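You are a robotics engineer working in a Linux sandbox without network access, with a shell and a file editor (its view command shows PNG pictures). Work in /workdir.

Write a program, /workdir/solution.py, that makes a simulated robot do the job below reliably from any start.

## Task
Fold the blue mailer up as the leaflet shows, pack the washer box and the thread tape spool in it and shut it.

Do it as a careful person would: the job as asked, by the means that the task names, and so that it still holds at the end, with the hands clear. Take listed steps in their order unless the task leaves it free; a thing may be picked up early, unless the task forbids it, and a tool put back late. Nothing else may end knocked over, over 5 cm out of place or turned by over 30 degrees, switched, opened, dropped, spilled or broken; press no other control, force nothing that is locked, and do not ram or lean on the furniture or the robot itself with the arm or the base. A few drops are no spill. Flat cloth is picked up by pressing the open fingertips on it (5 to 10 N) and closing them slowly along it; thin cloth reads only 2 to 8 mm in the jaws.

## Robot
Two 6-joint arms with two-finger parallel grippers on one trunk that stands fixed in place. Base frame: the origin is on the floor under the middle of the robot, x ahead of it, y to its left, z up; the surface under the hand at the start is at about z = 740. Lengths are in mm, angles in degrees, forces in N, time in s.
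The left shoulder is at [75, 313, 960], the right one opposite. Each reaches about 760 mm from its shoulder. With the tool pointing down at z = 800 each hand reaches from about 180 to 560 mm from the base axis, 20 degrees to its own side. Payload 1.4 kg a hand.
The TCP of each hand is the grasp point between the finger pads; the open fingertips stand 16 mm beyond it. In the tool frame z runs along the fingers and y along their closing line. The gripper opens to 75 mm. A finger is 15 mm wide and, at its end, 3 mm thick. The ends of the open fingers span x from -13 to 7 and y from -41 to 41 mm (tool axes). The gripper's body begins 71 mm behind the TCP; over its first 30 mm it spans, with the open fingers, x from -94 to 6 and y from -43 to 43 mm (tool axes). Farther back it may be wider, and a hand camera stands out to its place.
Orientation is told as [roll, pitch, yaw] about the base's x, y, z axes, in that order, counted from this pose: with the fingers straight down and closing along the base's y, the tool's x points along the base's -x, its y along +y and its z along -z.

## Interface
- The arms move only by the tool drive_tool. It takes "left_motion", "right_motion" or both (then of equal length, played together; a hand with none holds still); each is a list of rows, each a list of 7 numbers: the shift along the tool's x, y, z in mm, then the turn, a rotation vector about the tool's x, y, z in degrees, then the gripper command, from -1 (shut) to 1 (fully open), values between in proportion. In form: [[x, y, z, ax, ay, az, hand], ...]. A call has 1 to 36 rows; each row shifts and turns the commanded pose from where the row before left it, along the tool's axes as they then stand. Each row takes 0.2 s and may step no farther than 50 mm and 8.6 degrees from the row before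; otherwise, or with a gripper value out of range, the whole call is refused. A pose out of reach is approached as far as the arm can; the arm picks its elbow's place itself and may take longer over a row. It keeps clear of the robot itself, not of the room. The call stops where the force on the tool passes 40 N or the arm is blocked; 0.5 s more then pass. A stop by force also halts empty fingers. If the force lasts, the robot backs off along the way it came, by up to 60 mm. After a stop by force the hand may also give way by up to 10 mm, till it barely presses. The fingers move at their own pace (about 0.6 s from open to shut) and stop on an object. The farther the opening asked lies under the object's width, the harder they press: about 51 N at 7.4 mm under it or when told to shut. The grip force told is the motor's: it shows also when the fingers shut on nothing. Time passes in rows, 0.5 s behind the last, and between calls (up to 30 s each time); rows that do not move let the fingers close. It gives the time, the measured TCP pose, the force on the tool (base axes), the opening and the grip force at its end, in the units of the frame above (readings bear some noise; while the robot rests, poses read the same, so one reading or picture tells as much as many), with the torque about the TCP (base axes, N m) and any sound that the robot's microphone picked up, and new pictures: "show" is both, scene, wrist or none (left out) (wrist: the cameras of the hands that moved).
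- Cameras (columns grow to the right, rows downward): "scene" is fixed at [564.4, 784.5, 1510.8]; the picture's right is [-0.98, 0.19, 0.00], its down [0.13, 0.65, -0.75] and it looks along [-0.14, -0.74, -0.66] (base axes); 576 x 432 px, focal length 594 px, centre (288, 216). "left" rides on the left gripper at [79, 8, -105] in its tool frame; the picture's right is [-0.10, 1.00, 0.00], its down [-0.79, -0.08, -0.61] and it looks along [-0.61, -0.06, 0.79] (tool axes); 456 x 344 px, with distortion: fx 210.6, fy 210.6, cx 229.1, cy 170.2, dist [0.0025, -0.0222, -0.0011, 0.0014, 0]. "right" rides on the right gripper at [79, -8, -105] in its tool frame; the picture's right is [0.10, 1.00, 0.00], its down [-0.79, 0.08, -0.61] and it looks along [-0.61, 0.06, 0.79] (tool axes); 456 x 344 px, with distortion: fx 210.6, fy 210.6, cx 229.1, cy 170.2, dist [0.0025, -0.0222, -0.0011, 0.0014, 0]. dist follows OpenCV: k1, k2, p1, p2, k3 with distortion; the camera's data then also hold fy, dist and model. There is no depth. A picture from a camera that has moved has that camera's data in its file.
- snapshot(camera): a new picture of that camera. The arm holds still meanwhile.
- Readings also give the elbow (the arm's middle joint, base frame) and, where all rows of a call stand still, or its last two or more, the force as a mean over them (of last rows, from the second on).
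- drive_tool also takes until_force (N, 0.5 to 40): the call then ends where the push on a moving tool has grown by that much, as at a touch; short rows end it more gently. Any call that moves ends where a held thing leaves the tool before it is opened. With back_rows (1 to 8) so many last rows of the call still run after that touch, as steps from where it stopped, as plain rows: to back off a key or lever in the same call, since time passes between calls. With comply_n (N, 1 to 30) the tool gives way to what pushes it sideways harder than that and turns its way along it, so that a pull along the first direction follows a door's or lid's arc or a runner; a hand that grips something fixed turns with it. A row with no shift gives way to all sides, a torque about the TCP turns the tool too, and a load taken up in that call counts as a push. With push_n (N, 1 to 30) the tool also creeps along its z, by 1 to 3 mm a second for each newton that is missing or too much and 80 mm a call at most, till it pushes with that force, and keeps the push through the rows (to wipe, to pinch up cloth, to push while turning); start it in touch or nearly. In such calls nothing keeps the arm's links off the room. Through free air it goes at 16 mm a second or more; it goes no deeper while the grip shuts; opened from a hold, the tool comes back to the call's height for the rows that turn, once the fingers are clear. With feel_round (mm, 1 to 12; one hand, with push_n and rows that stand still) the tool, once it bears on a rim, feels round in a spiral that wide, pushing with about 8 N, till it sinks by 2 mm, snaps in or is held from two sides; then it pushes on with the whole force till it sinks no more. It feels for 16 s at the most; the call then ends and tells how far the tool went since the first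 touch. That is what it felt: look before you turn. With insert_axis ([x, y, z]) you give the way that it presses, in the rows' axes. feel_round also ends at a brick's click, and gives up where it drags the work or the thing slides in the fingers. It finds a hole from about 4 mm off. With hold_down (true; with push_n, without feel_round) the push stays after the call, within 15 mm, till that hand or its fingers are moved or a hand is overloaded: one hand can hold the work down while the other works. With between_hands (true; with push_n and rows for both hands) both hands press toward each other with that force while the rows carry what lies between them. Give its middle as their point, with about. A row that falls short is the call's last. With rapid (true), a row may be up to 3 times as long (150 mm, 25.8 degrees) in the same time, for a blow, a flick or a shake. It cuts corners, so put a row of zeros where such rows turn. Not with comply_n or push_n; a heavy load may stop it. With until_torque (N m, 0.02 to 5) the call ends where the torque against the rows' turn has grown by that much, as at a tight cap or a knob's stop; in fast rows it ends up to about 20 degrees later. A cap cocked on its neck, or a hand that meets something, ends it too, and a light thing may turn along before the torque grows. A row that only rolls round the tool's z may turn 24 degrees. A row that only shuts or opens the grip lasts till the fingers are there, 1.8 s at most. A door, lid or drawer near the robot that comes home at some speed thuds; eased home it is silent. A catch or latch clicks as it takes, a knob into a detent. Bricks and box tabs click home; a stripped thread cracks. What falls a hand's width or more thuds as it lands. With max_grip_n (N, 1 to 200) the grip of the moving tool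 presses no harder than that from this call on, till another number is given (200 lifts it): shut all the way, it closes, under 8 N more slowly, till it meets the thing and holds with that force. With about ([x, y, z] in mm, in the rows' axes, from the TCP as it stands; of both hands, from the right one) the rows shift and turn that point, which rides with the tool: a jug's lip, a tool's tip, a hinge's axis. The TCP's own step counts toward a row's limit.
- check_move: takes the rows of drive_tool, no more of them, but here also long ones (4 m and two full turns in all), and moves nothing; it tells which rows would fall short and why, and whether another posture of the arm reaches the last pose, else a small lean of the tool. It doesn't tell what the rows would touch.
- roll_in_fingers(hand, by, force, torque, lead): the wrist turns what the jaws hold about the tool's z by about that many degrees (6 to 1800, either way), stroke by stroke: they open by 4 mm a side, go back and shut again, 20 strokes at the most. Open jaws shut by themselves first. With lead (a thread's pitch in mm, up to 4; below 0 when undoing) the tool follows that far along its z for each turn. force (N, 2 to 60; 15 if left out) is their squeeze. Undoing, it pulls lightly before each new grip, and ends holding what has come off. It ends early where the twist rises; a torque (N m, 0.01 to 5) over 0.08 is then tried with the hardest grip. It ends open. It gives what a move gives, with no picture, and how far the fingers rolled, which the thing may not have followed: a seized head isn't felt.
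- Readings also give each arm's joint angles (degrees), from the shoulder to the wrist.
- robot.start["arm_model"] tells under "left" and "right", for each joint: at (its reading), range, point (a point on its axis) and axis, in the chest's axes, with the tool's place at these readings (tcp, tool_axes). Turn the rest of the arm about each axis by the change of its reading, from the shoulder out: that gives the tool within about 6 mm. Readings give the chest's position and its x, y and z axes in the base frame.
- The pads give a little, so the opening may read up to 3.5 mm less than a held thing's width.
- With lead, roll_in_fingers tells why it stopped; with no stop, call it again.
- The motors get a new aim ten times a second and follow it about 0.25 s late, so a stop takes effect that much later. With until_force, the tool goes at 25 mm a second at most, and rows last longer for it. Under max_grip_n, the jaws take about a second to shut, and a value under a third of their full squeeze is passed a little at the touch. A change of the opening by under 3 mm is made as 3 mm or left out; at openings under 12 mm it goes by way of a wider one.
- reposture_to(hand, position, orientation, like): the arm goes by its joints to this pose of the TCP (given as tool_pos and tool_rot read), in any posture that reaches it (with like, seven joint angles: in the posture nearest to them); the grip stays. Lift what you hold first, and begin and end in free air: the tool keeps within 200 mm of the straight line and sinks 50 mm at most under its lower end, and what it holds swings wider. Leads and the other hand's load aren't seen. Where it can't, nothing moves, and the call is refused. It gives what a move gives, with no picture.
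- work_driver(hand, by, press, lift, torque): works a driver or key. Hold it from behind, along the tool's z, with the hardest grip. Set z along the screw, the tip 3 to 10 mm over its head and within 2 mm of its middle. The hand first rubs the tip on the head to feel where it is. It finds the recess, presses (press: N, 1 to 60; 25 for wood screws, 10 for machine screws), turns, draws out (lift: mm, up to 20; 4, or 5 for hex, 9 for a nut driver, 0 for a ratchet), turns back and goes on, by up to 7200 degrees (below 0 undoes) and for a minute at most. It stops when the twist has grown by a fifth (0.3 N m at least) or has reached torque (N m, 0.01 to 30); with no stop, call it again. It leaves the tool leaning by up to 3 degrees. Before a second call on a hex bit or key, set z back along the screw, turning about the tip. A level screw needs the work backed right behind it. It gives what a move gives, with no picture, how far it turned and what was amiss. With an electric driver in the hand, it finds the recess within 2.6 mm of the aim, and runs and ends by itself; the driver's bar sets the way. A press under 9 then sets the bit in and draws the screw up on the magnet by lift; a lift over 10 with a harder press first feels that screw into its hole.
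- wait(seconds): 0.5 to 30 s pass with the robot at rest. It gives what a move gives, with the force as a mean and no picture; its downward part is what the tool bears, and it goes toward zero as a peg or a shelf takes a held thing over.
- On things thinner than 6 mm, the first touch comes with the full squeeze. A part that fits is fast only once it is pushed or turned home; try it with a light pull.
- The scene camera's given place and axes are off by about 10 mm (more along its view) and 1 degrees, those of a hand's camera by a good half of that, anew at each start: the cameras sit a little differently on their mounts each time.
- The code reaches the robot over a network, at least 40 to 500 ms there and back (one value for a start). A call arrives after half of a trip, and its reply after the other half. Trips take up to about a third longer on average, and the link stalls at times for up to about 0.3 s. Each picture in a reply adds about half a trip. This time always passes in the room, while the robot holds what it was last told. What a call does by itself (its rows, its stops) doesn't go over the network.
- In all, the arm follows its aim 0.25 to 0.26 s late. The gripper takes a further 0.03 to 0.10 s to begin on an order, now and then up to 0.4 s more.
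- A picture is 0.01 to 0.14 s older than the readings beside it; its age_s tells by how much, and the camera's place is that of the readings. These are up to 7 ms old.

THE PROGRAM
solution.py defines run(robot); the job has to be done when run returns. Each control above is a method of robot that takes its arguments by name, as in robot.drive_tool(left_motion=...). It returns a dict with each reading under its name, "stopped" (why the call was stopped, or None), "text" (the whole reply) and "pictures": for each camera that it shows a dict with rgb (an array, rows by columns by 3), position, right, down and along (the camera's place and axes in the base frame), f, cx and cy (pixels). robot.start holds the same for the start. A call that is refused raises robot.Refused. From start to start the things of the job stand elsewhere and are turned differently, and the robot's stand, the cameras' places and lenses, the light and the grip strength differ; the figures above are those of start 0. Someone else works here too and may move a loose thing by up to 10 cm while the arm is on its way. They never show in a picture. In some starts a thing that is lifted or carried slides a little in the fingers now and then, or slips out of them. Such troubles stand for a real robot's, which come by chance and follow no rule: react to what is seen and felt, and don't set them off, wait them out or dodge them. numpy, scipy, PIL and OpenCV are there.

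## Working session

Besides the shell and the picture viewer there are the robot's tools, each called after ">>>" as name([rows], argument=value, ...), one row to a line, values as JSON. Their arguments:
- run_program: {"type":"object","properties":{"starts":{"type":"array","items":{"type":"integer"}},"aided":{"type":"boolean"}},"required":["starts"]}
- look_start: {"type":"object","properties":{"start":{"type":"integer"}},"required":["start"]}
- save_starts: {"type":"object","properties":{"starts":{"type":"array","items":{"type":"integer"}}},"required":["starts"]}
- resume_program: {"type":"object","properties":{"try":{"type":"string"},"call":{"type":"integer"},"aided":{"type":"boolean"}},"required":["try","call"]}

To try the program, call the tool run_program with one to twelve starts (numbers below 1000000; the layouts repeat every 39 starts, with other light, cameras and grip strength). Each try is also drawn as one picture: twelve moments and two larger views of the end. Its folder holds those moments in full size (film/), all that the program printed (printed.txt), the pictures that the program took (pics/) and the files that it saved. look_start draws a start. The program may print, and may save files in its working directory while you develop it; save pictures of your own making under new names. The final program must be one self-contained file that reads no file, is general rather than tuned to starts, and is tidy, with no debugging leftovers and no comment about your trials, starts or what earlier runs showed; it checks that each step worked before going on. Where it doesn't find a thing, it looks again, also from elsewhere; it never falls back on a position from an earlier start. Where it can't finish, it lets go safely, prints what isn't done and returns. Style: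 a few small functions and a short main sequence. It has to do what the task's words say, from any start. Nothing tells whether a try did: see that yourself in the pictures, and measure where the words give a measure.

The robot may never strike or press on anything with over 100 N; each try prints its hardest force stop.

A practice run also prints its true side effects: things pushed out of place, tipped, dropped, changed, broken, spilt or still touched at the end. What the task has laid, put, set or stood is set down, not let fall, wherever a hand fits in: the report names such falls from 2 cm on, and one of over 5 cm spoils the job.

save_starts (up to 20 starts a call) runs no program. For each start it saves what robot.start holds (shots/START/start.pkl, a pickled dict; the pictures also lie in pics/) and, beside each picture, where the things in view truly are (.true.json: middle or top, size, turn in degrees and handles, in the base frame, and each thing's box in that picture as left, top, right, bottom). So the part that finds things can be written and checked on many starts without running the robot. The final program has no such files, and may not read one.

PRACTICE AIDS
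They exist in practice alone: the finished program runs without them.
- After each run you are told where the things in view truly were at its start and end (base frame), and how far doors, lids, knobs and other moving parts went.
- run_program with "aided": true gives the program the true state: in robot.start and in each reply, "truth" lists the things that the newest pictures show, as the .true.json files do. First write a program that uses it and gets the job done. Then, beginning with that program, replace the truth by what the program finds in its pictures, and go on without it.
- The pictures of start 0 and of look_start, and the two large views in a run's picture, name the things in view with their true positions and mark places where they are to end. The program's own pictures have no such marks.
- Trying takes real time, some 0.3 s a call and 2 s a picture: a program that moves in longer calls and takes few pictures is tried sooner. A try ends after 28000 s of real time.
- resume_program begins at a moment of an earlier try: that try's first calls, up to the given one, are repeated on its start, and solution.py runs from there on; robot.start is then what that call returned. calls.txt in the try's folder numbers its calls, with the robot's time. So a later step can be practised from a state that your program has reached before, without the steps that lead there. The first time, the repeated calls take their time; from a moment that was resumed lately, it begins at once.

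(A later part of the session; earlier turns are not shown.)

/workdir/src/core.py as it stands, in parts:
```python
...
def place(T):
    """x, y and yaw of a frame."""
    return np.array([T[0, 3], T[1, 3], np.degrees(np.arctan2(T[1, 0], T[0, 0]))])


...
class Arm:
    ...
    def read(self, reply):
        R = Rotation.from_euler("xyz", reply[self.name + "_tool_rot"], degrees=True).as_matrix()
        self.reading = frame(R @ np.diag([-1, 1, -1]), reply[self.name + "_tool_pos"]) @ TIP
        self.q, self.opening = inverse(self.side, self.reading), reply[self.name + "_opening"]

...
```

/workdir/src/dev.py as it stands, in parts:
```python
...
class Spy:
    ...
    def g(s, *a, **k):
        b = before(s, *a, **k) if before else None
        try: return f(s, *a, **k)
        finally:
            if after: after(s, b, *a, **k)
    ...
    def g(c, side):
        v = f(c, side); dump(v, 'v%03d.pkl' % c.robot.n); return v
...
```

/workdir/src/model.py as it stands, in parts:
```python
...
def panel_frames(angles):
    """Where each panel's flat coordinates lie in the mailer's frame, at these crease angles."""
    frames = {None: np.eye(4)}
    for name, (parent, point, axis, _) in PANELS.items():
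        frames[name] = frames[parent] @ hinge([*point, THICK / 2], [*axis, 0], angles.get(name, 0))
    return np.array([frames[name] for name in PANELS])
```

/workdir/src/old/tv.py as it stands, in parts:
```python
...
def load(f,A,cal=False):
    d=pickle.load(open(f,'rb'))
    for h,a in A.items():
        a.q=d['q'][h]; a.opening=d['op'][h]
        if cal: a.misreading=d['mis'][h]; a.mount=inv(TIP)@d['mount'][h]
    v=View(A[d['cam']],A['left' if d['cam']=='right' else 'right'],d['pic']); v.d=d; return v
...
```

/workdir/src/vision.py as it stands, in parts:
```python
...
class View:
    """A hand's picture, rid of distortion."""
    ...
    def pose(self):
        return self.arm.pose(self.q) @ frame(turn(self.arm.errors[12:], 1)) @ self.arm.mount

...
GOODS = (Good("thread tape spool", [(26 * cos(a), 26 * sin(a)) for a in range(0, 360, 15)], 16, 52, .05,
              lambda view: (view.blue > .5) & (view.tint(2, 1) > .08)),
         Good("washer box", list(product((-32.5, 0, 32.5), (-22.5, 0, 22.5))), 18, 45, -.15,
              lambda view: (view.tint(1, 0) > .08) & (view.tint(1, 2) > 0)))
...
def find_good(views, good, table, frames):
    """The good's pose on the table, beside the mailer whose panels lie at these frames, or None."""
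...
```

```bash
cd /workdir/src; sed -n 330,620p steps.py
```

```text
    """Pokes an ear far inward, so that it springs back to square. At first its wall comes along."""
    def poke(angle, force=0, clear=0):
        F = walled(cell.box, side, wall, np.interp(angle, [70, 110], [90, rest]))
        normal = np.array([-sin(angle), cos(angle), 0])
        height = np.interp(angle, [40, 70, 130], [25, 17, 8]) if wall > 0 else 17
        lean = np.interp(angle, [0, 60, 150], [-.05, .05, .45])
        return aim(F, [85 + 36 * cos(angle), 36 * sin(angle), height] - (5 + clear) * normal,
                   tilted(np.interp(height, [17, 25], [35, 41])) + [0, lean, 0], [-1, 0, 0],
                   force=force * (normal - .35 * UP * (angle > 95)), pace=14)
    take_front_wall(cell, -side)
    ear, rest = named(side, WALL[wall] + " ear"), cell.angles[WALL[wall]]
    before, after = poke(0, clear=12 + .7 * (90 - rest)), poke(85, clear=8)
    cell.go(side, before.backed(70, 40), before.backed(35), before,
            *(poke(angle, np.interp(angle, [0, 20, 150], [0, 1.6, 2.4])) for angle in np.linspace(20, 150, 7)))
    cell.wait(6)
    cell.rest({side: [poke(125, 1), poke(105), after, after.backed(70)]})
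    cell.look({ear: 88})
    check(cell.angles[ear] > 65, "an ear doesn't stay in")


ROLL = ((45, 50, 40), (70, 48, 40), (100, 45, 39), (115, 42, 38), (130, 38, 37), (145, 33, 36), (160, 30, 32))


def on_inner_wall(raised, bent, out):
    """A point on the inner wall's outside, with the outer wall raised and the inner one bent over by these angles."""
    legs = ((HEIGHT, raised), (7, raised + bent / 2), (out, raised + bent), (2, raised + bent - 90))
    return np.array([HALF_WIDTH, 0, 1.5]) + sum(length * tilted(90 - angle) for length, angle in legs)


def astride(F, point, tilt, gap, force=(0, 0, 0), pace=12):
    """A hand astride a side of the box, with its inner finger at this point."""
    wrist = tilted(tilt) * cos(32) + [0, -sin(32), 0]
    return aim(F, point, wrist, [0, -1, 0], gap, tilted(90 + tilt), force, pace=pace)


def raise_side(cell, side):
    """The holding hand rolls the box a little, the other gets under the lifted side and raises it."""
    def rolled(share):
        roll = hinge([-side * HALF_WIDTH, 0, 0], [0, -side, 0], 15 * share)
        return wall_grip(frame(p=8 * share * UP) @ box @ roll, -side, 88)
    box, F, under = cell.box, sided(cell.box, side), on_inner_wall(20, 15, 40)
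    cell.go(-side, rolled(.5), rolled(1))
    cell.go(side, astride(F, under + [70, 0, 25], 58, 0, pace=40), astride(F, under + [40, 0, -4], 58, 0, pace=25),
            astride(F, under, 58, 0, pace=20))
    cell.go(-side, rolled(.5), wall_grip(box, -side, 88, press=3))
    cell.go(side, *(astride(F, on_inner_wall(raised, bent, 42), 55, gap, raised / 80 * tilted(-raised - bent))
                    for raised, bent, gap in ((36, 14, 0), (52, 15, 20), (68, 16, 40), (84, 20, 54))))


def rolling(box, side, bent, prop, out, raised=90, loose=0):
    """One finger props the outer wall so high up, and the other rolls the inner wall over and down."""
    point = on_inner_wall(raised, bent, out)
    span = point - ([HALF_WIDTH, 0, 0] + prop * tilted(90 - raised) + 2 * tilted(180 - raised))
    return astride(sided(box, side), point + loose / 2 * unit(span), np.degrees(np.arctan2(span[2], -span[0])),
                   norm(span) + loose, np.array([-1.2 * (bent < 90), 0, -bent / 50]) * (not loose))


def around_lid(box, side, angle, gap, out=0, pace=20):
    return aim(walled(box, side, 1, angle), [62 + out, 0, 112 + out / 3], tilted(70), UP, gap, pace=pace)


def hold_upright(cell, side):
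    """One hand sets the back wall upright, so that its ear is out of the way, and holds the box by the lid."""
    cell.go(side, *(around_lid(cell.box, side, *each) for each in
                    ((88, 70, 95, 40), (80, 70, 80), (80, 70), (84, 8), (92, 8), (92, 0))))
    check(pinches_card(cell, side), "the lid wasn't caught")
    cell.hold(side)


def seat_tabs(cell, side):
    """Pinches the inner wall to the outer one; then the inner finger alone drags its tabs down into their slots."""
    def inner(x, height, gap, out=0, down=0):
        return astride(F, [x, 0, height], 0, gap, [out, down / 4, -down])
    F = sided(cell.box, side)
    cell.go(side, inner(57, 24, 30, 0, 1), inner(51, 15, 36, 0, 1), inner(49, 4, 38, 0, 3))
    height = cell.arms[side].pose()[2, 3] - TABLE + 10
    cell.go(side, *(inner(87 - gap, height, gap) for gap in (38, 24, 15, 9, 9, 9)))
    cell.work(inner(78, height, 9, 4, 2), inner(78, height, 15, 4, 3), *[inner(78, height, 15, 4.5, 16)] * 3)
    free = inner(55, height, 60)
    cell.work(inner(78, height, 15, 2, 8), inner(72, height, 22, 0, 3), free, free.shifted(75 * UP, 25))


def press_side(cell, side):
    """Presses on top of a side with the fingers' slanting edge, so that its tabs click home."""
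    def top(height, force=0, pace=20):
        return aim(sided(cell.box, side), [62, -4, height], tilted(37) + [0, -.12, 0], [-1, 0, 0],
                   force=[0, 0, -force], pace=pace)
    cell.go(side, top(85).backed(45), top(80), top(62, 2, 10), top(61, 24))
    cell.wait(1.5)
    cell.rest({side: [top(61, 2), top(85), top(85).backed(45)]})


def side_angles(side, *angles):
    return {named(side, part): angle for part, angle in zip(("outer", "top", "inner"), angles)}


def stands(cell, side):
    return cell.angles[named(side, "outer")] > 80


def begin_roll(cell, side):
    """Brings the outer wall upright and the inner wall half over, from flat or from where they have sprung to."""
    if cell.angles[named(side, "outer")] < 25:
        cell.clicked = False
        raise_side(cell, side)
        cell.go(side, *(rolling(cell.box, side, *each) for each in ROLL[:3]))
    else:
        above = [rolling(cell.box, side, 85, 45, 39, raised, 14 * (raised < 55)) for raised in (54, 60, 75, 90)]
        cell.go(side, above[0].backed(60, 40), *above, rolling(cell.box, side, *ROLL[2]))


def fold_side(cell, side):
    """Raises the outer wall, and locks the inner wall over the ears."""
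    sprung, locked = side_angles(side, 52, 48, 63), side_angles(side, 90, 90, 90)
    take_front_wall(cell, -side)
    begin_roll(cell, side)
    cell.angles.update(sprung)
    if not stands(cell, -side):
        let_go(cell, -side)
        hold_upright(cell, -side)
    cell.go(side, *(rolling(cell.box, side, *each) for each in ROLL[3:]))
    cell.wait(4)
    seat_tabs(cell, side)
    press_side(cell, side)
    let_go(cell, -side, 95, 50)
    cell.angles["front"] = cell.angles["back"] = 88 if cell.clicked or stands(cell, -side) else 82
    cell.look(*[locked] if cell.clicked else [sprung, side_angles(side, 0, 0, 0), side_angles(side, 90, 80, 100)])
    check(stands(cell, side), "the side has sprung open")
    check(cell.clicked or cell.tries > 1, "the tabs haven't clicked home")


# ---------------------------------------------------------------- the goods

TILTS, LIFT = (32, 42), 30
FOLDED = {crease: 90 for crease in PANELS if crease.split()[-1] not in ("floor", "lid", "flap", "wing")}


def rim_points(box, angles):
    frames = (box @ panel_frames(angles))[RIM_PANEL]
    return np.einsum("nij,nj->ni", frames[:, :3, :3], RIM_START) + frames[:, :3, 3]


def other_goods(cell, good):
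    """The points of each other good that is known to lie on the table."""
    return [apply(pose, other.solid) for other, pose in cell.goods.items() if other is not good and pose is not None]


def grasp(pose, tilt, slope=0, gap=75, force=0, pace=20):
    """The left hand round a good, leaning toward the x of its pose."""
    return aim(pose @ hinge([0, 0, 9], [1, 0, 0], slope), [-tilt / 14, 0, 2 + 6 * sin(tilt)], tilted(tilt),
               [1, 0, 0], gap, force=[0, 0, -force], pace=pace)


def beside_lid(box):
    """The left hand on its way round the lid's wing."""
    return grasp(box @ frame(turn(UP, -90), [-215, 80, 135]), TILTS[0], pace=40)


def choose_grasp(cell, good, pose, mailer, tilts):
    """How easily the good can be taken at this pose beside the mailer's points, and by which pose, tilt and slope."""
    def ease(option):
        taking = grasp(*option)
        over, poses = taking.backed(100).pose, [taking.pose, taking.shifted(LIFT * UP).pose]
        poses += [frame(p=share * (gate - over[:3, 3])) @ over for share in (0, .3, .6)]
        reach, room = min(leeway(-1, each) for each in poses[:3]), min(clearance(each, points) for each in poses)
        return min(reach, 3 * reach, room / 2 - 4, 14) - abs(option[2]) / 3
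    gate = beside_lid(cell.bench).pose[:3, 3]
    points = np.vstack([mailer[mailer[:, 2] > TABLE + 10], *other_goods(cell, good), np.zeros(3)])
    poses = [yawed(pose, heading) for heading in range(0, 360, 20 if good.round else 180)]
    best = max(product(poses, tilts, (0,) if good.round else (0, -10, 10)), key=ease)
    return ease(best), best


def seek(cell, good, views):
    """Finds the good in these views or, failing that, from elsewhere. Notes the other good too if it shows."""
    for stand in (*STANDS, None):
        found = {each: find_good(views, each, cell.table, cell.box @ panel_frames(cell.angles)) for each in GOODS}
        cell.goods.update({each: pose for each, pose in found.items() if pose is not None})
        if found[good] is not None:
            return
        check(stand is not None, f"the {good.name} isn't to be seen")
        cell.go(-1, cell.arms[-1].aim.shifted(max(TABLE + 200 - cell.arms[-1].pose()[2, 3], 0) * UP))
        views = cell.tour(frame(p=50 * UP) @ stand, SURVEY)
        cell.rest({1: []})


def toward_left_arm(point):
    return unit((shoulder(-1) - point) * [1, 1, 0])


def within_reach(cell, good, mailer, tilts):
    """The good's pose if it can be taken there, or else the best one on its way to the left arm."""
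    def ease(way):
        return min(choose_grasp(cell, good, frame(p=way * near) @ pose, mailer, tilts)[0], 6) - way / 20
    pose = cell.goods[good]
    near = toward_left_arm(pose[:3, 3])
    if ease(0) > 1:
        return pose
    ways = [way for way in range(30, 181, 30) if cell.table.room_at(pose[:3, 3] + way * near) > 40]
    return frame(p=max([0, *ways], key=ease) * near) @ pose


def draw_near(cell, good, pose):
    """Slides the good to this pose, with a fingertip on top of it."""
    def tip(point, height, force=0, pace=15):
        return aim(np.eye(4), point + (good.height + height) * UP, UP + 1.1 * near, np.cross(near, UP),
                   force=force * (near / 2 - UP), pace=pace)
    start, end = cell.goods[good][:3, 3], pose[:3, 3]
    near, cell.goods[good] = toward_left_arm(start), pose
    cell.go(-1, tip(start + 30 * near, 60, pace=35), tip(start, 12), tip(start, -3, 3), tip(end, -3, 3),
            tip(end - 5 * near, 0), tip(end, 50))


def reach_over(cell, good, tilts):
    """Brings the open left hand over the good, and again while a look shows it to lie elsewhere. Gives the grasp."""
    arm, mailer = cell.arms[-1], rim_points(cell.box, cell.angles)
    for looks in range(6):
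        pose = within_reach(cell, good, mailer, tilts)
        if looks and norm(pose - cell.goods[good]) > 1:
            draw_near(cell, good, pose)
        _, hold = choose_grasp(cell, good, pose, mailer, tilts)
        over = grasp(*hold).backed(100, 40)
        if looks and arm.opening > 70 and norm(over.pose[:3, 3] - arm.pose()[:3, 3]) < 60:
            break
        cell.go(-1, over.shifted(60 * UP, 40), over)
        seek(cell, good, [cell.view(-1)])
    return hold


def pick(cell, good, tilts):
    """Takes the good with the left hand and lifts it a little. Gives the hand's tilt."""
    hold = reach_over(cell, good, tilts)
    around = grasp(*hold, force=1, pace=5)
    cell.go(-1, around.backed(100, 40), around.backed(30), around.backed(14, 10), around)
    cell.go(-1, grasp(*hold, gap=0, force=1), *[grasp(*hold, gap=0)] * 3,
            grasp(*hold[:2], gap=0).shifted(LIFT * UP, 15), max_grip_n=25)
    check(holds(cell, good), f"the {good.name} wasn't caught")
    return hold[1]


def holds(cell, good):
    return -6 < cell.arms[-1].opening - good.width < 4


def carry(cell, good, tilt, *poses):
    cell.go(-1, *(grasp(pose, tilt, gap=0, pace=25) for pose in poses))
    check(holds(cell, good), f"the {good.name} has slipped out")


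def put(cell, good, tilt, pose):
    """Sets the good down at this pose and lets go."""
    cell.go(-1, grasp(frame(p=12 * UP) @ pose, tilt, gap=0, pace=12), grasp(pose, tilt, gap=0, force=1.5, pace=4))
    check(holds(cell, good), f"the {good.name} has slipped out")
    free = grasp(pose, tilt, gap=good.width + 7)
    cell.go(-1, free, free, free.backed(20, 10), free.backed(45), free.backed(45).shifted(60 * UP), max_grip_n=200)


def swept_points(cell):
    """The points that the blank passes on its way to the edge and on to the bench, those where the hands work,
    and those that will lie behind the lid."""
    lays = [cell.box, *route(cell.box, cell.edge_pose, cell.turning)]
    carried = [flat(*each) for each in np.linspace(place(cell.edge_pose), place(yawed(cell.bench, 24)), 6)]
    carried += [yawed(cell.bench, yaw) for yaw in (12, 0, -10)]
    hands = apply(cell.bench, list(product(range(-280, 281, 40), range(-100, 121, 44), [0])))
    rims = [rim_points(each, {}) for each in lays] + [rim_points(each, {"back": 45}) for each in carried]
    return np.vstack([hands, *rims, apply(cell.bench, [[-80, y, 0] for y in range(120, 401, 20)])])


def clear_way(cell, good):
    """Moves the good aside if it lies in the blank's way or couldn't be packed from where it is."""
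    def suits(pose, margin):
        return (norm((swept - pose[:3, 3])[:, :2], axis=1).min() > 45 + 2 * margin
                and choose_grasp(cell, good, pose, folded, TILTS)[0] > margin)
    swept, folded = swept_points(cell), rim_points(cell.bench, FOLDED)
    if cell.goods[good] is None:
        seek(cell, good, [])
    if suits(cell.goods[good], 3):
        return
    spots = GRID[::5, ::5][(cell.table.room[::5, ::5] > 55) & (norm(GRID[::5, ::5] - shoulder(-1), axis=2) < 720)]
    poses = [flat(*spot[:2], np.degrees(np.arctan2(*toward_left_arm(spot)[1::-1])))
             for spot in sorted(spots, key=lambda spot: norm(spot - cell.goods[good][:3, 3]))
             if all(norm(spot - other.mean(0)) > 95 for other in other_goods(cell, good))]
    pose = next((pose for margin in (8, 3, 0) for pose in poses if suits(pose, margin)), None)
    check(pose is not None, f"there is no room for the {good.name}")
    tilt = pick(cell, good, [tilt for tilt in (18, *TILTS) if leeway(-1, grasp(pose, tilt).pose) > 0] or TILTS)
    carry(cell, good, tilt, frame(p=LIFT * UP) @ pose)
    put(cell, good, tilt, pose)
    cell.goods[good] = pose


def carry_in(cell, good):
```

```bash
cd /workdir/src; sed -n 620,890p steps.py; cat dev.py x1.py mk.sh lg.sh t9.py tv.py t37.py
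```

```text
def carry_in(cell, good):
    """Carries the good round the lid's wing and over the left side, and sets it on the floor's free half."""
    def at(*point):
        return cell.box @ frame(turn(UP, -90), point)
    back_to_bench(cell)
    cell.go(-1, beside_lid(cell.box))
    tilt = pick(cell, good, TILTS)
    start = apply(inv(cell.box), cell.goods[good][:3, 3])
    carry(cell, good, tilt, at(-205, np.clip(start[1], 0, 110), LIFT), at(-205, -5, LIFT))
    cell.look()
    x, y = 31 * cell.free_half, tilt - 29
    carry(cell, good, tilt, at(-150, -5, 72), at(x, -5, 72), at(x, y, 62))
    put(cell, good, tilt, at(x, y, 3))
    cell.rest({-1: [cell.arms[-1].aim.shifted(-130 * cell.box[:3, 0] - 20 * cell.box[:3, 1])]})


def pack(cell, good):
    """Puts the good in the box, unless it has slipped into it already."""
    spot = find_inside(cell.look(), good, cell.box) if cell.tries else None
    if spot is None:
        carry_in(cell, good)
        spot = find_inside(cell.look(), good, cell.box)
    check(spot is not None, f"the {good.name} isn't in the box")
    cell.goods[good], cell.free_half = None, -1 if spot[0] > 0 else 1


# ---------------------------------------------------------------- the lid

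LID_CREASE = np.array([0, HALF_DEPTH, HEIGHT + THICK / 2])


def lidded(box, side, lean):
    """The lid's frame, like a wall's, at this lean from the vertical."""
    return walled(box @ frame(p=HEIGHT * UP), side, 1, 90 + lean)


def flapped(box, side, lean, bend):
    return lidded(box, side, lean) @ frame(turn([-1, 0, 0], bend), LID_DEPTH * UP)


def lean_of_lid(cell):
    return cell.angles["back"] + cell.angles["lid"] - 90


def take_lid(cell, side):
    """One hand holds the box by the lid, from the side, across the wing that is still flat."""
    def grip(lean, gap=0, press=0):
        return aim(lidded(cell.box, side, lean), [59, 0, 28], tilted(65), -UP, gap, force=[0, 0, -press])
    if cell.holder != side:
        around = grip(lean_of_lid(cell), 56)
        cell.go(side, around.backed(125, 40), around, around.opened(0), grip(0, press=3), grip(0, press=3))
        check(pinches_card(cell, side), "the lid wasn't caught")
        cell.angles["lid"] = 90 - cell.angles["back"]
        cell.hold(side)
        cell.look()


def take_flap(cell, side):
    """One hand holds the box by the folded flap."""
    F = flapped(cell.box, side, lean_of_lid(cell), cell.angles["flap"])
    around = aim(F, [44, 0, 22], tilted(45), [1, 0, 0], 40)
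    pressed = Aim(around.pose, 0, np.r_[-5 * UP, 0, 0, 0], around.pace)
    cell.go(side, around.backed(70, 40), around, around.opened(0), pressed, pressed)
    check(pinches_card(cell, side), "the flap wasn't caught")
    cell.hold(side)
    cell.look()


def fold_wing(cell, side):
    """One finger sweeps the wing inward; the other gets behind the lid, and both squeeze the wing on."""
    def sweep(angle, gap=0, force=0, clear=0, out=31):
        normal = np.array([-sin(angle), cos(angle), 0])
        point = [77 + out * cos(angle), out * sin(angle), np.interp(angle, [90, 150], [48, 38])]
        point = point - (clear + np.interp(angle, [0, 80, 100], [5.5, 4.5, 1.5])) * normal
        wrist = tilted(65) + [0, np.interp(angle, [0, 60, 95, 135], [.14, .25, .25, .05]), 0]
        return aim(lidded(cell.box, side, lean_of_lid(cell)), point, wrist, -UP, gap, [0, -1, 0],
                   force * np.clip(1 - rest / (angle + 1), 0, 1) * normal * [1, angle < 100, 0], pace=14)
    wing = named(side, "wing")
    rest = cell.angles[wing]
    before, after = sweep(0, clear=14, out=35), sweep(85, 42, clear=6, out=26)
    cell.work(before.backed(50, 40), before, sweep(20, 0, .9, out=35), sweep(40, 0, 1.7, out=35))
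    cell.work(sweep(60, 0, 2.4, out=33), sweep(78, 46, 3.1))
    cell.work(sweep(95, 46, 3.5), sweep(115, 39, 3.2), sweep(135, 28, 2.1))
    cell.work(sweep(150, 19), sweep(160, 14))
    cell.wait(6)
    cell.work(sweep(150, 17, out=26), sweep(130, 26, 1, out=26), sweep(110, 36, out=26), after, after.backed(45))
    cell.rest({side: []})
    cell.look({wing: 92})
    check(cell.angles[wing] > 86, "a wing doesn't stay in")


def fold_first_wing(cell):
    back_to_bench(cell)
    take_lid(cell, -1)
    fold_wing(cell, 1)


def poke_flap(cell, angle, force=0, clear=0, pace=10):
    """The right hand's closed fingertips behind the flap, which is bent by this angle."""
    normal, out = np.array([0, cos(angle), -sin(angle)]), np.interp(angle, [50, 100], [44, 37])
    point = [25, out * sin(angle), LID_DEPTH + out * cos(angle)] - (5 + clear) * normal
    wrist = tilted(np.interp(angle, [0, 90], [36, 24])) + [0, .12, 0]
    return aim(lidded(cell.box, 1, lean_of_lid(cell)), point, wrist, [1, 0, 0],
               force=force * np.array([0, cos(angle - 18), -sin(angle - 18)]), pace=pace)


def push_flap_over(cell):
    """Pushes the flap on in small steps, the harder the more the fingertips lag."""
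    reached, force = 10, 3
    for _ in range(14):
        goal = min(reached + 15, 104)
        cell.work(poke_flap(cell, goal, force))
        _, ahead, up = apply(inv(lidded(cell.box, 1, lean_of_lid(cell))), cell.arms[1].pose()[:3, 3])
        reached = np.degrees(np.arctan2(ahead, up - LID_DEPTH)) + 7
        force = np.clip(force + (goal - reached) / 8, 3, 10)
        if reached > 100:
            return


def fold_flap(cell):
    """Pokes the flap over, only so far that it still springs against the front wall when shut."""
    take_lid(cell, -1)
    before = poke_flap(cell, 0, clear=16, pace=20)
    cell.work(before.backed(55, 40), before, poke_flap(cell, 10, 1.5))
    push_flap_over(cell)
    cell.wait(4)
    after = poke_flap(cell, 55, clear=8)
    cell.work(poke_flap(cell, 80, 2), after, after.backed(50))
    cell.rest({1: []})
    cell.look({"flap": 62})
    check(cell.angles["flap"] > 45, "the flap doesn't stay bent")


def fold_second_wing(cell):
    if cell.holder:
        let_go(cell, -1, 125, 36)
        cell.look()
    take_flap(cell, 1)
    fold_wing(cell, -1)
    let_go(cell, 1, gap=36)
    cell.look()


def straddle(box, lean, bend, force, loose=0):
    """The right hand astride the crease between lid and flap, with a finger on each."""
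    front = apply(flapped(np.eye(4), 1, lean, bend), [0, -1.5, 33])
    gap = apply(lidded(np.eye(4), 1, lean), [0, -1.5, (front[2] - 60) / cos(lean)])[1] - front[1]
    return aim(box, front, tilted(np.interp(lean, [0, 26], [32, 12])), [1, 0, 0], gap + loose, [0, 1, 0],
               [0, -force / 10, -force], pace=12)


def wedged(cell):
    """The lid's lean and the flap's bend, as the places of the fingertips on them tell."""
    arm = cell.arms[1]
    tips = apply(inv(cell.box) @ arm.pose(), [[3, s * arm.opening / 2, 0] for s in (1, -1)]) - LID_CREASE
    front, rear = sorted(tips, key=lambda tip: tip[1])
    lean = np.degrees(np.arctan2(-rear[1], rear[2])) + 1
    _, back, up = turn([1, 0, 0], -lean) @ front
    return lean, np.degrees(np.arctan2(-back, up - LID_DEPTH)) + 5


def tighten_wedge(cell, least):
    """Squeezes the flap toward the lid till it will pass behind the front wall, but not till it loses its spring."""
    for _ in range(4):
        (lean, bend), here = wedged(cell), cell.arms[1].aim
        check(cell.angles["flap"] > 97 and abs(lean - lean_of_lid(cell)) < 9, "the flap has slipped from the fingers")
        if bend > least:
            return
        cell.go(1, Aim(here.pose, here.gap - max(3, (least + 5 - bend) / 2.5), here.load, 4))
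        cell.look({"lid": cell.angles["lid"], "flap": 116})
    raise Trouble("the flap doesn't bend far enough")


def tuck_flap(cell):
    """Wedges flap and lid between the fingers, and turns the hand about the lid's crease till the flap is in."""
    def at(lean, *grip):
        return straddle(cell.box @ hinge(LID_CREASE, [1, 0, 0], rest * (1 - lean / 48)), lean, *grip)
    rest = max(lean_of_lid(cell) - 3, 0)
    over = at(0, cell.angles["flap"], 0, 14)
    cell.go(1, over.shifted(cell.box[:3, :3] @ [60, -30, 40], 40), over.backed(20, 25), over, at(6, 85, 2.2, 14),
            at(11, 100, 3.6, 10), at(16, 102, 4), at(26, 116, 4.7))
    cell.look({"lid": 24 + rest / 2, "flap": 110})
    for lean, least in ((46, 116), (72, 113)):
        tighten_wedge(cell, least)
        here, crease = cell.arms[1].aim, apply(cell.box, LID_CREASE)
        cell.go(1, *(Aim(hinge(crease, cell.box[:3, 0], angle) @ here.pose, here.gap, here.load, 12)
                     for angle in np.linspace(0, lean - lean_of_lid(cell), 4)[1:]))
        cell.look({"lid": lean, "flap": 120})
    check(lean_of_lid(cell) > 64 and cell.angles["flap"] > 95, "the flap hasn't gone in")


def shut(cell):
    """Tucks the flap in, presses the lid home and looks at it from low down."""
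    def on_lid(lean, force=0, lift=0):
        point = apply(lidded(np.eye(4), 1, lean), [0, -1.5 - lift, 72])
        return aim(cell.box, point, [.15, .05, 1], [1, 0, 0], 66, [0, -1, 0], [0, 0, -force], [-33 * force, 0, 0], 12)
    if cell.tries:
        cell.look(*({"lid": lean, "flap": 80} for lean in (15, 45, 80)))
    if lean_of_lid(cell) < 64:
        tuck_flap(cell)
    else:
        cell.go(1, on_lid(73, lift=40))
    cell.go(1, on_lid(73, 4))
    cell.go(1, on_lid(82, 5.5), on_lid(90, 7), on_lid(91, 9))
    cell.wait(12)
    cell.rest({1: [on_lid(90, 3), on_lid(90, lift=10), on_lid(90, lift=60)]})
    cell.go(1, aim(cell.box, [200, -40, 40], [.85, -.1, .5], [0, -1, 0], pace=30))
    cell.angles["flap"] = 88
    cell.look({"lid": 90})
    cell.rest({1: []})
    check(lean_of_lid(cell) > 85, "the lid doesn't stay shut")


# ---------------------------------------------------------------- the job

def get_clear(cell, side):
    """Lets go of what this hand holds, of a good only on the ground, and takes the hand back."""
    arm = cell.arms[side]
    here = arm.aim.opened(arm.aim.gap)
    if here.gap == 0 and arm.opening > 35:
        here = here.shifted((TABLE + 14 - here.pose[2, 3]) * UP, 10)
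    slack = here.opened(min(arm.opening + 24, 75))
    if cell.bench is not None and norm(arm.pose() - home(cell.bench, side).pose) > 20:
        cell.go(side, here, slack, slack, slack.backed(60, 20), slack.backed(60).shifted(50 * UP), max_grip_n=200)
        cell.rest({side: []})


def attempt(cell, step, *args):
    """Tries a step up to four times, with a new look after each mishap. Gives what went wrong at last, or None."""
    for cell.tries in range(4):
        try:
            if cell.tries and cell.bench is not None:
                cell.look()
            step(cell, *args)
            return None
        except Exception as trouble:
            mishap = trouble
        cell.hold(None)
        for side in (1, -1) * 2:
            with suppress(Trouble, cell.robot.Refused):
                get_clear(cell, side)
    return mishap


STEPS = [("finding the things", survey),
         *((f"clearing the {good.name} out of the way", clear_way, good) for good in GOODS),
         ("sliding the blank to the edge", slide_to_edge),
         ("measuring the arms", measure_arms),
         ("raising the front wall", crease_front),
         ("raising the back wall", crease_back),
         *((f"folding in the {named(side, WALL[wall])} ear", fold_ear, side, wall)
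           for side, wall in product((1, -1), (-1, 1))),
         *((f"locking the {named(side, 'side')}", fold_side, side) for side in (-1, 1)),
         *((f"packing the {good.name}", pack, good) for good in GOODS),
         ("folding the right wing", fold_first_wing),
         ("folding the flap", fold_flap),
         ("folding the left wing", fold_second_wing),
         ("shutting the lid", shut)]


def run(robot):
    cell = Cell(robot)
    for index, (name, *step) in enumerate(STEPS):
        if mishap := attempt(cell, *step):
            print(f"Gave up {name}: {mishap}. Not done: {', '.join(name for name, *_ in STEPS[index:])}.")
            return
    print("The mailer is folded, packed and shut.")


# ================================================================ dev harness
import pickle, os, io, glob, time, sys, traceback
np.set_printoptions(precision=1, suppress=True, linewidth=220)
G_ = globals()
class Pk(pickle.Pickler):
    def persistent_id(s, o):
        if isinstance(o, type) and G_.get(o.__name__) is o and o.__name__ in ('Cell', 'Arm', 'Aim', 'View', 'Table'): return o.__name__
        if isinstance(o, Good): return 'good%d' % GOODS.index(o)
        if isinstance(o, Spy): return 'robot'
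class Upk(pickle.Unpickler):
    def persistent_load(s, k): return GOODS[int(k[4:])] if k.startswith('good') else None if k == 'robot' else G_[k]
def dump(o, f):
    with open(f, 'wb') as h: Pk(h).dump(o)
def load(f): return Upk(open(f, 'rb')).load()
def _vs(s):
    d = {k: v for k, v in s.__dict__.items() if k not in ('known', 'blue', 'rgb')}
    if '_png' not in d: d['_png'] = s._png = cv2.imencode('.png', s.rgb)[1].tobytes()
    return d
def _vl(s, d): s.__dict__.update(d); s.rgb = cv2.imdecode(np.frombuffer(d['_png'], np.uint8), 1)
View.__getstate__, View.__setstate__ = _vs, _vl
def log(*a):
    with open('log.txt', 'a') as f: print(*a, file=f)
def tname(n):
    n = n.replace('blue mailer ', '').replace('wall top', 'top').replace(' wall', '').replace('lid wing', 'wing')
    return 'flap' if 'flap' in n else n
def sh(n): return n.replace('right ', 'R').replace('left ', 'L').replace('front ear', 'fe').replace('back ear', 'be').replace('outer', 'o').replace('inner', 'i').replace('top', 't').replace('wing', 'w')
class Spy:
    def __init__(s, r, n=0, true=None): s.r, s.start, s.n, s.last, s.lastn, s.true, s.fresh = r, r.start, n, r.start, n, true or {}, set(); s.note(r.start)
    def note(s, rep):
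        for t in rep.get('truth') or []: s.true[tname(t['name'])] = t; s.fresh.add(tname(t['name']))
    def __getattr__(s, k):
        if k == 'Refused': return s.r.Refused
        def f(**kw):
            rep = getattr(s.r, k)(**kw); s.n += 1; s.note(rep)
            if 'left_tool_pos' in rep: s.last, s.lastn = rep, s.n
            for l in rep['text'].split('\n'):
                if l and not l.startswith(('time_s', 'left_', 'right_', 'chest', 'left joints', 'right joints', 'stops so far')) and (k != 'snapshot' or 'heard' in l): log('    TEXT', s.n, l[:170])
            return rep
        return f
def truth_line(c):
    T = c.robot.true
    if 'blue mailer' not in T: return ''
    m = T['blue mailer']
    return 'true %s %s t%s ' % (m['centre'], m['yaw'], m['tilt']) + ' '.join('%s=%.0f%s' % (sh(k), T[k]['now'], '' if k in c.robot.fresh else '?') for k in PANELS if k in T and abs(T[k].get('now', 0)) > 3)
def wrap(cls, name, after=None, before=None):
    f = getattr(cls, name)
    def g(s, *a, **k):
        b = before(s, *a, **k) if before else None
        try: return f(s, *a, **k)
        finally:
            if after: after(s, b, *a, **k)
    setattr(cls, name, g)
def caller():
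    f = sys._getframe(2)
    while f.f_code.co_name in ('g', 'go', 'rest', 'move', 'caller', 'moved', 'tour', 'brace'): f = f.f_back
    return '%s:%d' % (f.f_code.co_name, f.f_lineno)
def moved(c, b, ways, **k):
    M = c.box if c.box is not None else np.eye(4); out = []
    for side in ways:
        a = c.arms[side]; T, W = inv(M) @ a.pose(), inv(M) @ a.aim.pose
        out.append('%s p%s e%s o%.1f' % (a.name[0], T[:3, 3].round(), (T - W)[:3, 3], a.opening))
    log('  #%d %s t%.0f' % (c.robot.n, caller(), c.robot.last['time_s']), ' | '.join(out))
    if caller().split(':')[0] in PEEK or caller() in PEEK:
        c.robot.fresh = set()
        for side in ways: c.view(side)
        log('       ', truth_line(c))
def viewed(f):
    def g(c, side):
        v = f(c, side); dump(v, 'v%03d.pkl' % c.robot.n); return v
    return g
def before_look(c, *a, **k):
    if not (a and isinstance(a[0], list)): c.robot.fresh = set()
    return dict(box=c.box, angles=dict(c.angles), n=c.robot.n, holder=c.holder, t=time.process_time())
def looked(c, b, *a, **k):
    log('  LOOK %d %s cpu %.1f est %s' % (c.robot.n, caller(), time.process_time() - b['t'], place(c.box)), ' '.join('%s=%.0f' % (sh(k), v) for k, v in c.angles.items() if abs(v) > 3))
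    log('       ', truth_line(c))
    if not (a and isinstance(a[0], list)): dump(dict(b, end=c.robot.n, args=a, true=c.robot.true, fresh=c.robot.fresh, box2=c.box, angles2=c.angles), 'look%03d.pkl' % c.robot.n)
    else: log('        edge %.0f %.0f' % (np.degrees(np.arctan2(*c.table.inward[1::-1])), c.table.edge), 'goal', None if c.edge_pose is None else place(c.edge_pose), 'errors', c.arms[-1].errors, c.arms[1].errors)
PEEK = ()
Cell.view = viewed(Cell.view)
wrap(Cell, 'move', moved); wrap(Cell, 'look', looked, before_look); wrap(Cell, 'see_blank', looked, before_look)
def sig(r): return np.r_[r['time_s'] / 3, r['left_tool_pos'], r['right_tool_pos'], r['left_tool_rot'], r['right_tool_rot']]
def dev_run(robot, steps, upto=None):
    first = None
    if robot.start['time_s'] > 1:
        fs = sorted(glob.glob('/workdir/runs/*/sig_*.npy'))[::-1]; f = min(fs, key=lambda f: norm(np.load(f) - sig(robot.start)).round(0))
        d = load(f.replace('sig_', 'st_').replace('.npy', '.pkl')); cell = d['cell']; cell.robot = Spy(robot, d['n'], d['true']); cell.__dict__.setdefault('clicked', False); first = d['name']
        log('resumed', f, norm(np.load(f) - sig(robot.start)))
    else: cell = Cell(Spy(robot))
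    for name, step, *args in steps:
        if first and name != first: continue
        first = None; r = cell.robot
        if r.lastn:
            key = '%03d_%s' % (r.lastn, name.replace(' ', '-')); dump(dict(cell=cell, n=r.lastn, name=name, true=r.true), 'st_%s.pkl' % key); np.save('sig_%s.npy' % key, sig(r.last))
        if name == upto: break
        log('== %s (call %d)' % (name, r.lastn))
        try: DO(cell, step, *args)
        except Exception as e:
            log('FAILED', name, traceback.format_exc(limit=-3) if not isinstance(e, Trouble) else e); print('FAILED', name, e)
            r.fresh = set(); [cell.view(s) for s in NAME]; log('       ', truth_line(cell)); break
    log('end', cell.robot.last['time_s'], 'cpu %.0f' % time.process_time())
def DO(cell, step, *args):
    def logged(cell, *a):
        try: step(cell, *a)
        except Exception as e: log('TROUBLE', step.__name__, e); print('TROUBLE', step.__name__, e); raise
    m = attempt(cell, logged, *args)
    if m: raise m
SPLIT = ()
def splitting(f):
    def g(c, ways, **k):
        who = caller()
        if who.split(':')[0] not in SPLIT and who not in SPLIT: return f(c, ways, **k)
        for i in range(max(map(len, ways.values()))):
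            f(c, {s: [w[min(i, len(w) - 1)]] for s, w in ways.items()}, **k); k = {}
            c.robot.fresh = set(); ims = [c.robot.snapshot(camera='scene')['pictures']['scene']['rgb']] + [c.robot.snapshot(camera=NAME[s])['pictures'][NAME[s]]['rgb'] for s in (-1, 1)]
            cv2.imwrite('s%03d.png' % (c.robot.n - 3), np.hstack([cv2.resize(i, (576, 432)) for i in ims])[..., ::-1]); log('       ', truth_line(c))
    return g
Cell.move = splitting(Cell.move)
NAMES='survey clearS clearW slide measure front back earRF earRB earLF earLB sideL sideR packS packW wingR flap wingL shut'.split()
STEPS=[(n,*s[1:]) for n,s in zip(NAMES,STEPS)]+[('end',None)]
PEEK=()
def run(robot): dev_run(robot,STEPS,'end')
#!/bin/bash
# mk.sh [experiment.py]: builds solution.py (with the dev harness if an experiment is given)
cd /workdir/src
cat core.py model.py vision.py cell.py steps.py ${1:+dev.py} $1 > ../solution.py
python3 -c "exec(open('../solution.py').read())"
#!/bin/bash
# lg.sh run start from [to]
sed -n "/== $3/,/== ${4:-zzz}/p" /workdir/runs/$(printf %03d $((10#$1)))_start$2/log.txt | grep -v -e '^        edge' -e 'stops so far' | sed -E 's/ +/ /g; s/\[ /[/g; s/\.0\b//g; s/\. / /g; s/\.\]/]/g' | cut -c1-${W:-170}
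exec(open('dry.py').read())
E4={named(s,w+' ear'):88 for s in NAME for w in ('front','back')}
for y in (0,-76):
    print('=====',y)
    c=Stub(y,dict(front=82,back=42)); c.box=c.bench@frame(turn(UP,-10)); crease_back(c); c.show(7)
    for side in (1,-1):
      for wall in (1,-1):
        c=Stub(y,dict(front=86,back=74)); fold_ear(c,side,wall); c.show(7)
    for side in (-1,1):
        A=dict(front=86,back=74,**E4); c=Stub(y,A); fold_side(c,side); c.show(7)
        A.update({named(side,k):v for k,v in zip(('outer','top','inner'),(52,48,63))}); c=Stub(y,A); c.holder=-side; c.held=c.arms[-side].aim; fold_side(c,side); c.out=c.out[:6]; print('sprung'); sweep(c,A,near=12,tip=4,lee=7,skip=['outer'])
    c=Stub(y,dict(FOLDED)); fold_first_wing(c); fold_flap(c); fold_second_wing(c); c.angles['flap']=62
    tighten_wedge=lambda *c:0; shut(c); c.show(7)
# offline helpers
import pickle,glob,time,os,sys
for f in ('core','model','vision','cell','steps','dev'):
    if os.path.exists('/workdir/src/%s.py'%f): exec(open('/workdir/src/%s.py'%f).read())
np.set_printoptions(precision=1,suppress=True,linewidth=200)
def se3(v): return frame(Rotation.from_rotvec(v[3:]).as_matrix(),v[:3])
NOM={-1:inv(TIP)@se3([79.2,7.7,-104.2,-0.4964,-0.5475,1.6017]),1:inv(TIP)@se3([79.2,-7.8,-104.4,-0.5337,-0.4839,1.4153])}
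def mkarms():
    A={}
    for h in NOM:
        a=Arm.__new__(Arm); a.side=h; a.name=NAME[h]; a.errors=np.zeros(15); a.mount=NOM[h]; a.cast=.31; A[h]=a
    return A
def loadold(f,A,cal=False):
    d=pickle.load(open(f,'rb'))
    for h,a in A.items():
        a.q=d['q'][a.name]; a.opening=d['op'][a.name]
        if cal: a.errors=np.r_[d['mis'][a.name],np.zeros(9)]; a.mount=inv(TIP)@d['mount'][a.name]
    s=-1 if d['cam']=='left' else 1
    A[s].told_mount=inv(forward(s,A[s].q)[0])@camera_frame(d['pic'])
    v=View(A[s],A[-s],d['pic']); v.d=d; return v
def overlay(v,img,gam=.7):
    o=(255*(v.rgb[...,::-1]/255)**gam*(.7+.3*v.known[...,None])).astype(np.uint8); e=cv2.morphologyEx(np.uint8(img),cv2.MORPH_GRADIENT,np.ones((2,2)))>0; o[e]=(0,0,255); return o
def sheet(ims,cols,sc=1):
    ims=[cv2.resize(i if i.ndim==3 else np.dstack([i]*3),None,fx=sc,fy=sc,interpolation=cv2.INTER_AREA) for i in ims]
    while len(ims)%cols: ims.append(ims[0]*0)
    cv2.imwrite('/workdir/tmp/a.png',np.vstack([np.hstack(ims[i:i+cols]) for i in range(0,len(ims),cols)]))
def top_image(V): return np.dstack([mosaic(V,[v.rgb[...,c] for v in V])[0] for c in (2,1,0)]).astype(np.uint8)
exec(open('tv.py').read())
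R='/workdir/runs/%s/'%sys.argv[1]
ims=[]
for n in map(int,sys.argv[2:]):
    v=load(R+'v%03d.pkl'%n); im=(255*(v.rgb[...,::-1]/255)**.8).astype(np.uint8).copy(); cv2.putText(im,str(n),(5,20),0,.7,(0,0,255),2); ims.append(im)
sheet(ims,3)
```

```bash
cd /workdir/src; cat x6.py; ls ../runs/081_start239 | head -50; W=200 ./lg.sh 81 239 clearW | head -60; cat t44.py; sed -n '/^def reach_over/,/^def holds/p' ../tmp/bak79/steps.py
```

```text
NAMES='survey clearS clearW slide measure front back earRF earRB earLF earLB sideL sideR packS packW wingR flap wingL shut'.split()
STEPS=[(n,*s[1:]) for n,s in zip(NAMES,STEPS)]+[('end',None)]
SPLIT=('pick',)
_tl=truth_line
def truth_line(c): return ' '.join('%s %s %s t%s%s'%(k[:6],t['centre'],t.get('yaw'),t.get('tilt'),'' if k in c.robot.fresh else '?') for k,t in c.robot.true.items() if k in('washer box','thread tape spool'))
def DO(cell, step, *args): step(cell, *args); raise Trouble('done')
def run(robot): dev_run(robot,STEPS,'end')
calls.txt
film
film.png
log.txt
pics
printed.txt
s019.png
s023.png
s027.png
s031.png
s035.png
s039.png
s043.png
s047.png
s051.png
sig_016_clearW.npy
solution.py
st_016_clearW.pkl
v018.pkl
v058.pkl
v059.pkl
== clearW (call 16)
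 #17 reach_over:1376 t34 l p[-259 26 103] e[0.9 2.9 4.2] o72.5
 #19 pick:1385 t36 l p[-261 23 100] e[1.7 1.8 1.1] o72.5
 washer [473, 161, 749] -131 t0 thread [623, 239, 748] 102 t0
 #23 pick:1385 t37 l p[-282 25 33] e[1.7 -0.8 1.1] o72.5
 washer [473, 161, 749] -131 t0 thread [623, 239, 748] 102 t0
 #27 pick:1385 t39 l p[-288 26 17] e[0.4 -1.3 -0.1] o72.5
 washer [473, 161, 749] -131 t0 thread [623, 239, 748] 102 t0
 #31 pick:1385 t40 l p[-291 25 5] e[1.8 -3.5 1.2] o72.5
 washer [473, 161, 749] -131 t0 thread [623, 239, 748] 102 t0
 #35 pick:1386 t43 l p[-291 27 5] e[1.5 -1.2 1.3] o43.7
 washer [465, 169, 749] -131 t0 thread [623, 239, 748] 102 t0
 #39 pick:1386 t44 l p[-291 27 5] e[1.7 -1 1.5] o43.7
 washer [465, 169, 749] -131 t0 thread [623, 239, 748] 102 t0
 #43 pick:1386 t45 l p[-291 27 5] e[1.8 -1.1 1.5] o43.7
 washer [465, 169, 749] -131 t0 thread [623, 239, 748] 102 t0
 #47 pick:1386 t46 l p[-291 27 5] e[1.8 -1.1 1.5] o43.7
 washer [465, 169, 749] -131 t0 thread [623, 239, 748] 102 t0
 #51 pick:1386 t48 l p[-291 29 33] e[1.9 0.8 -1.3] o43.7
 washer [467, 168, 776] -131 t1 thread [623, 239, 748] 102 t0
 #55 carry:1397 t50 l p[-505 65 33] e[0.3 -1.3 -0.8] o43.7
 #56 put:1403 t52 l p[-506 63 6] e[0 -3.3 1.9] o43.7
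 #57 put:1406 t54 l p[-501 55 106] e[-2.5 0.6 -0.7] o51.6
FAILED clearW done
 washer [595, 340, 749] -176 t0 thread [623, 239, 748] 102 t0
end 54.1 cpu 2
exec(open('tv.py').read())
import re
res={}
for d in sorted(glob.glob('/workdir/runs/079_*')+glob.glob('/workdir/runs/069_*')+glob.glob('/workdir/runs/065_*'))[int(sys.argv[1])::2]:
    if d.endswith('245'): continue
    L=[l for l in open(d+'/log.txt').read().split('\n') if 'TEXT' not in l]; step=None
    for l,l2 in zip(L,L[1:]):
        if l.startswith('== '): step=l.split()[1]; call=int(l.split()[3][:-1]); c=None
        m=re.match(r'  #(\d+) reach_round',l)
        if m and step in('clearS','clearW','packS','packW'):
            f=d+'/v%03d.pkl'%(int(m[1])+1)
            if not os.path.exists(f): continue
            c=c or load(d+'/st_%03d_%s.pkl'%(call,step))['cell']; v=load(f); g=GOODS[step[-1]=='W']
            T=v.arm.pose(v.q); low=T[2,3]<765
            p=find_good([v],g,c.table,c.box@panel_frames(c.angles))
            c0=apply(T,[0,0,0 if low else 100]); h=unit(-T[:3,2]*[1,1,0]); c0=c0+h*2.3
            res.setdefault((step[-1],low),[]).append((-1 if p is None else round(norm((p[:3,3]-c0)[:2])),d[-11:]+'#'+m[1],'pick' in l2))
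for k,r in sorted(res.items()):
    print(k,len(r),'none',sum(x[0]<0 for x in r),sorted(x[0] for x in r if x[0]>=0),[x for x in r if x[0]>(8 if k[1] else 15) or (x[0]<0 and not k[1])])
```

```bash
cd /workdir/src; ls ../tmp/bak79 ../tmp/bak72; grep -n "def reach" -A32 ../tmp/bak79/*.py | cut -d- -f3- | head -70; ls ../runs/081_start239/pics | head -40; cat > t46.py <<'E'
exec(open('tv.py').read())
R='/workdir/runs/081_start239/'
c=load(R+'st_016_clearW.pkl')['cell']; print({g.name:place(p) for g,p in c.goods.items()})
v=load(R+'v018.pkl'); print(place(find_good([v],GOODS[1],c.table,c.box@panel_frames({}))))
import json
for f in sorted(glob.glob(R+'pics/*left.json'))[:7]:
    j=json.load(open(f)); print(f[-20:],{k:(v if not isinstance(v,list) else np.round(v,2)) for k,v in j.items() if k in('position',)})
    j['rgb']=cv2.imread(f[:-4]+'png')[...,::-1].copy()
    for k in ('position','right','down','along'): j[k]=np.array(j[k])
    j.setdefault('fy',v.K[1,1]); j.setdefault('f',v.K[0,0])
    try:
        w=View(v.arm,v.other,j); p=find_good([w],GOODS[1],c.table,c.box@panel_frames({}))
        print('  tip',w.arm.pose(w.q)[:3,3],None if p is None else place(p))
    except Exception as e: print(e, list(j))
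E
python3 t46.py
```

```text
../tmp/bak72:
cell.py
core.py
model.py
steps.py
vision.py

../tmp/bak79:
cell.py
core.py
model.py
steps.py
vision.py
../tmp/bak79/steps.py:524:def reach_round(cell, good, tilts):
    """Brings the open left hand round the good, with a look from above and one at the end. Gives the grasp."""
    arm, mailer = cell.arms[-1], rim_points(cell.box, cell.angles)
    for looks in range(10):
        if looks and within_reach(cell.goods[good]) is not cell.goods[good]:
            draw_near(cell, good)
        _, hold = choose_grasp(cell, good, within_reach(cell.goods[good]), mailer, tilts)
        near, over = grasp(*hold).backed(30), grasp(*hold).backed(100, 40)
        far = not looks or arm.opening < 70 or norm(over.pose[:3, 3] - arm.pose()[:3, 3]) > 60
        if far:
            cell.go(-1, over.shifted(60 * UP, 40), over)
        if not far or looks > 3:
            cell.go(-1, over, near, grasp(*hold).backed(14, 10), grasp(*hold, force=1, pace=5))
            seen = find_good([cell.view(-1)], good, cell.table, cell.box @ panel_frames(cell.angles))
            if seen is None or norm(seen[:3, 3] - hold[0][:3, 3]) < 12:
                return hold
            cell.go(-1, near, over)
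        seek(cell, good, [cell.view(-1)])
    raise Trouble(f"the hand can't get round the {good.name}")


def pick(cell, good, tilts):
    """Takes the good with the left hand and lifts it a little. Gives the hand's tilt."""
    hold = reach_round(cell, good, tilts)
    cell.go(-1, grasp(*hold, gap=0, force=1), *[grasp(*hold, gap=0)] * 3, grasp(*hold[:2], gap=0).shifted(26 * UP, 15),
            max_grip_n=25)
    check(holds(cell, good), f"the {good.name} wasn't caught")
    return hold[1]


def holds(cell, good):
    return -6 < cell.arms[-1].opening - good.width < 4

023_left.json
023_left.png
025_scene.json
025_scene.png
026_left.json
026_left.png
027_right.json
027_right.png
029_scene.json
029_scene.png
030_left.json
030_left.png
031_right.json
031_right.png
033_scene.json
033_scene.png
034_left.json
034_left.png
035_right.json
035_right.png
037_scene.json
037_scene.png
038_left.json
038_left.png
039_right.json
039_right.png
041_scene.json
041_scene.png
042_left.json
042_left.png
043_right.json
043_right.png
045_scene.json
045_scene.png
046_left.json
046_left.png
047_right.json
047_right.png
049_scene.json
049_scene.png
{'thread tape spool': array([620. , 240. , 173.9]), 'washer box': array([459.2, 151.6,  22. ])}
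[450.2 166.5  49.6]
9/pics/023_left.json {'position': array([335.2,  96.7, 930.4])}
  tip [434.1 137.8 843.8] [450.2 166.5  49.6]
9/pics/026_left.json {'position': array([362.5,  55.3, 928.7])}
  tip [431.7 142.4 840. ] [461.8 163.7  50. ]
9/pics/030_left.json {'position': array([373.8,  72.5, 860.9])}
  tip [443.3 159.5 773.3] [462.9 165.1  49.6]
9/pics/034_left.json {'position': array([377.4,  77.7, 844.5])}
  tip [446.6 164.9 757.1] [466.2 156.2  23.7]
9/pics/038_left.json {'position': array([377.6,  81.8, 833.4])}
  tip [446.2 168.6 745.4] [463.6 154.2  19.4]
9/pics/042_left.json {'position': array([379.2,  80.8, 832.9])}
  tip [449.  166.8 745.1] [452.2 162.1  -0.2]
9/pics/046_left.json {'position': array([379.2,  80.7, 833.1])}
  tip [449.1 166.7 745.3] [447.  167.4 111.3]
```

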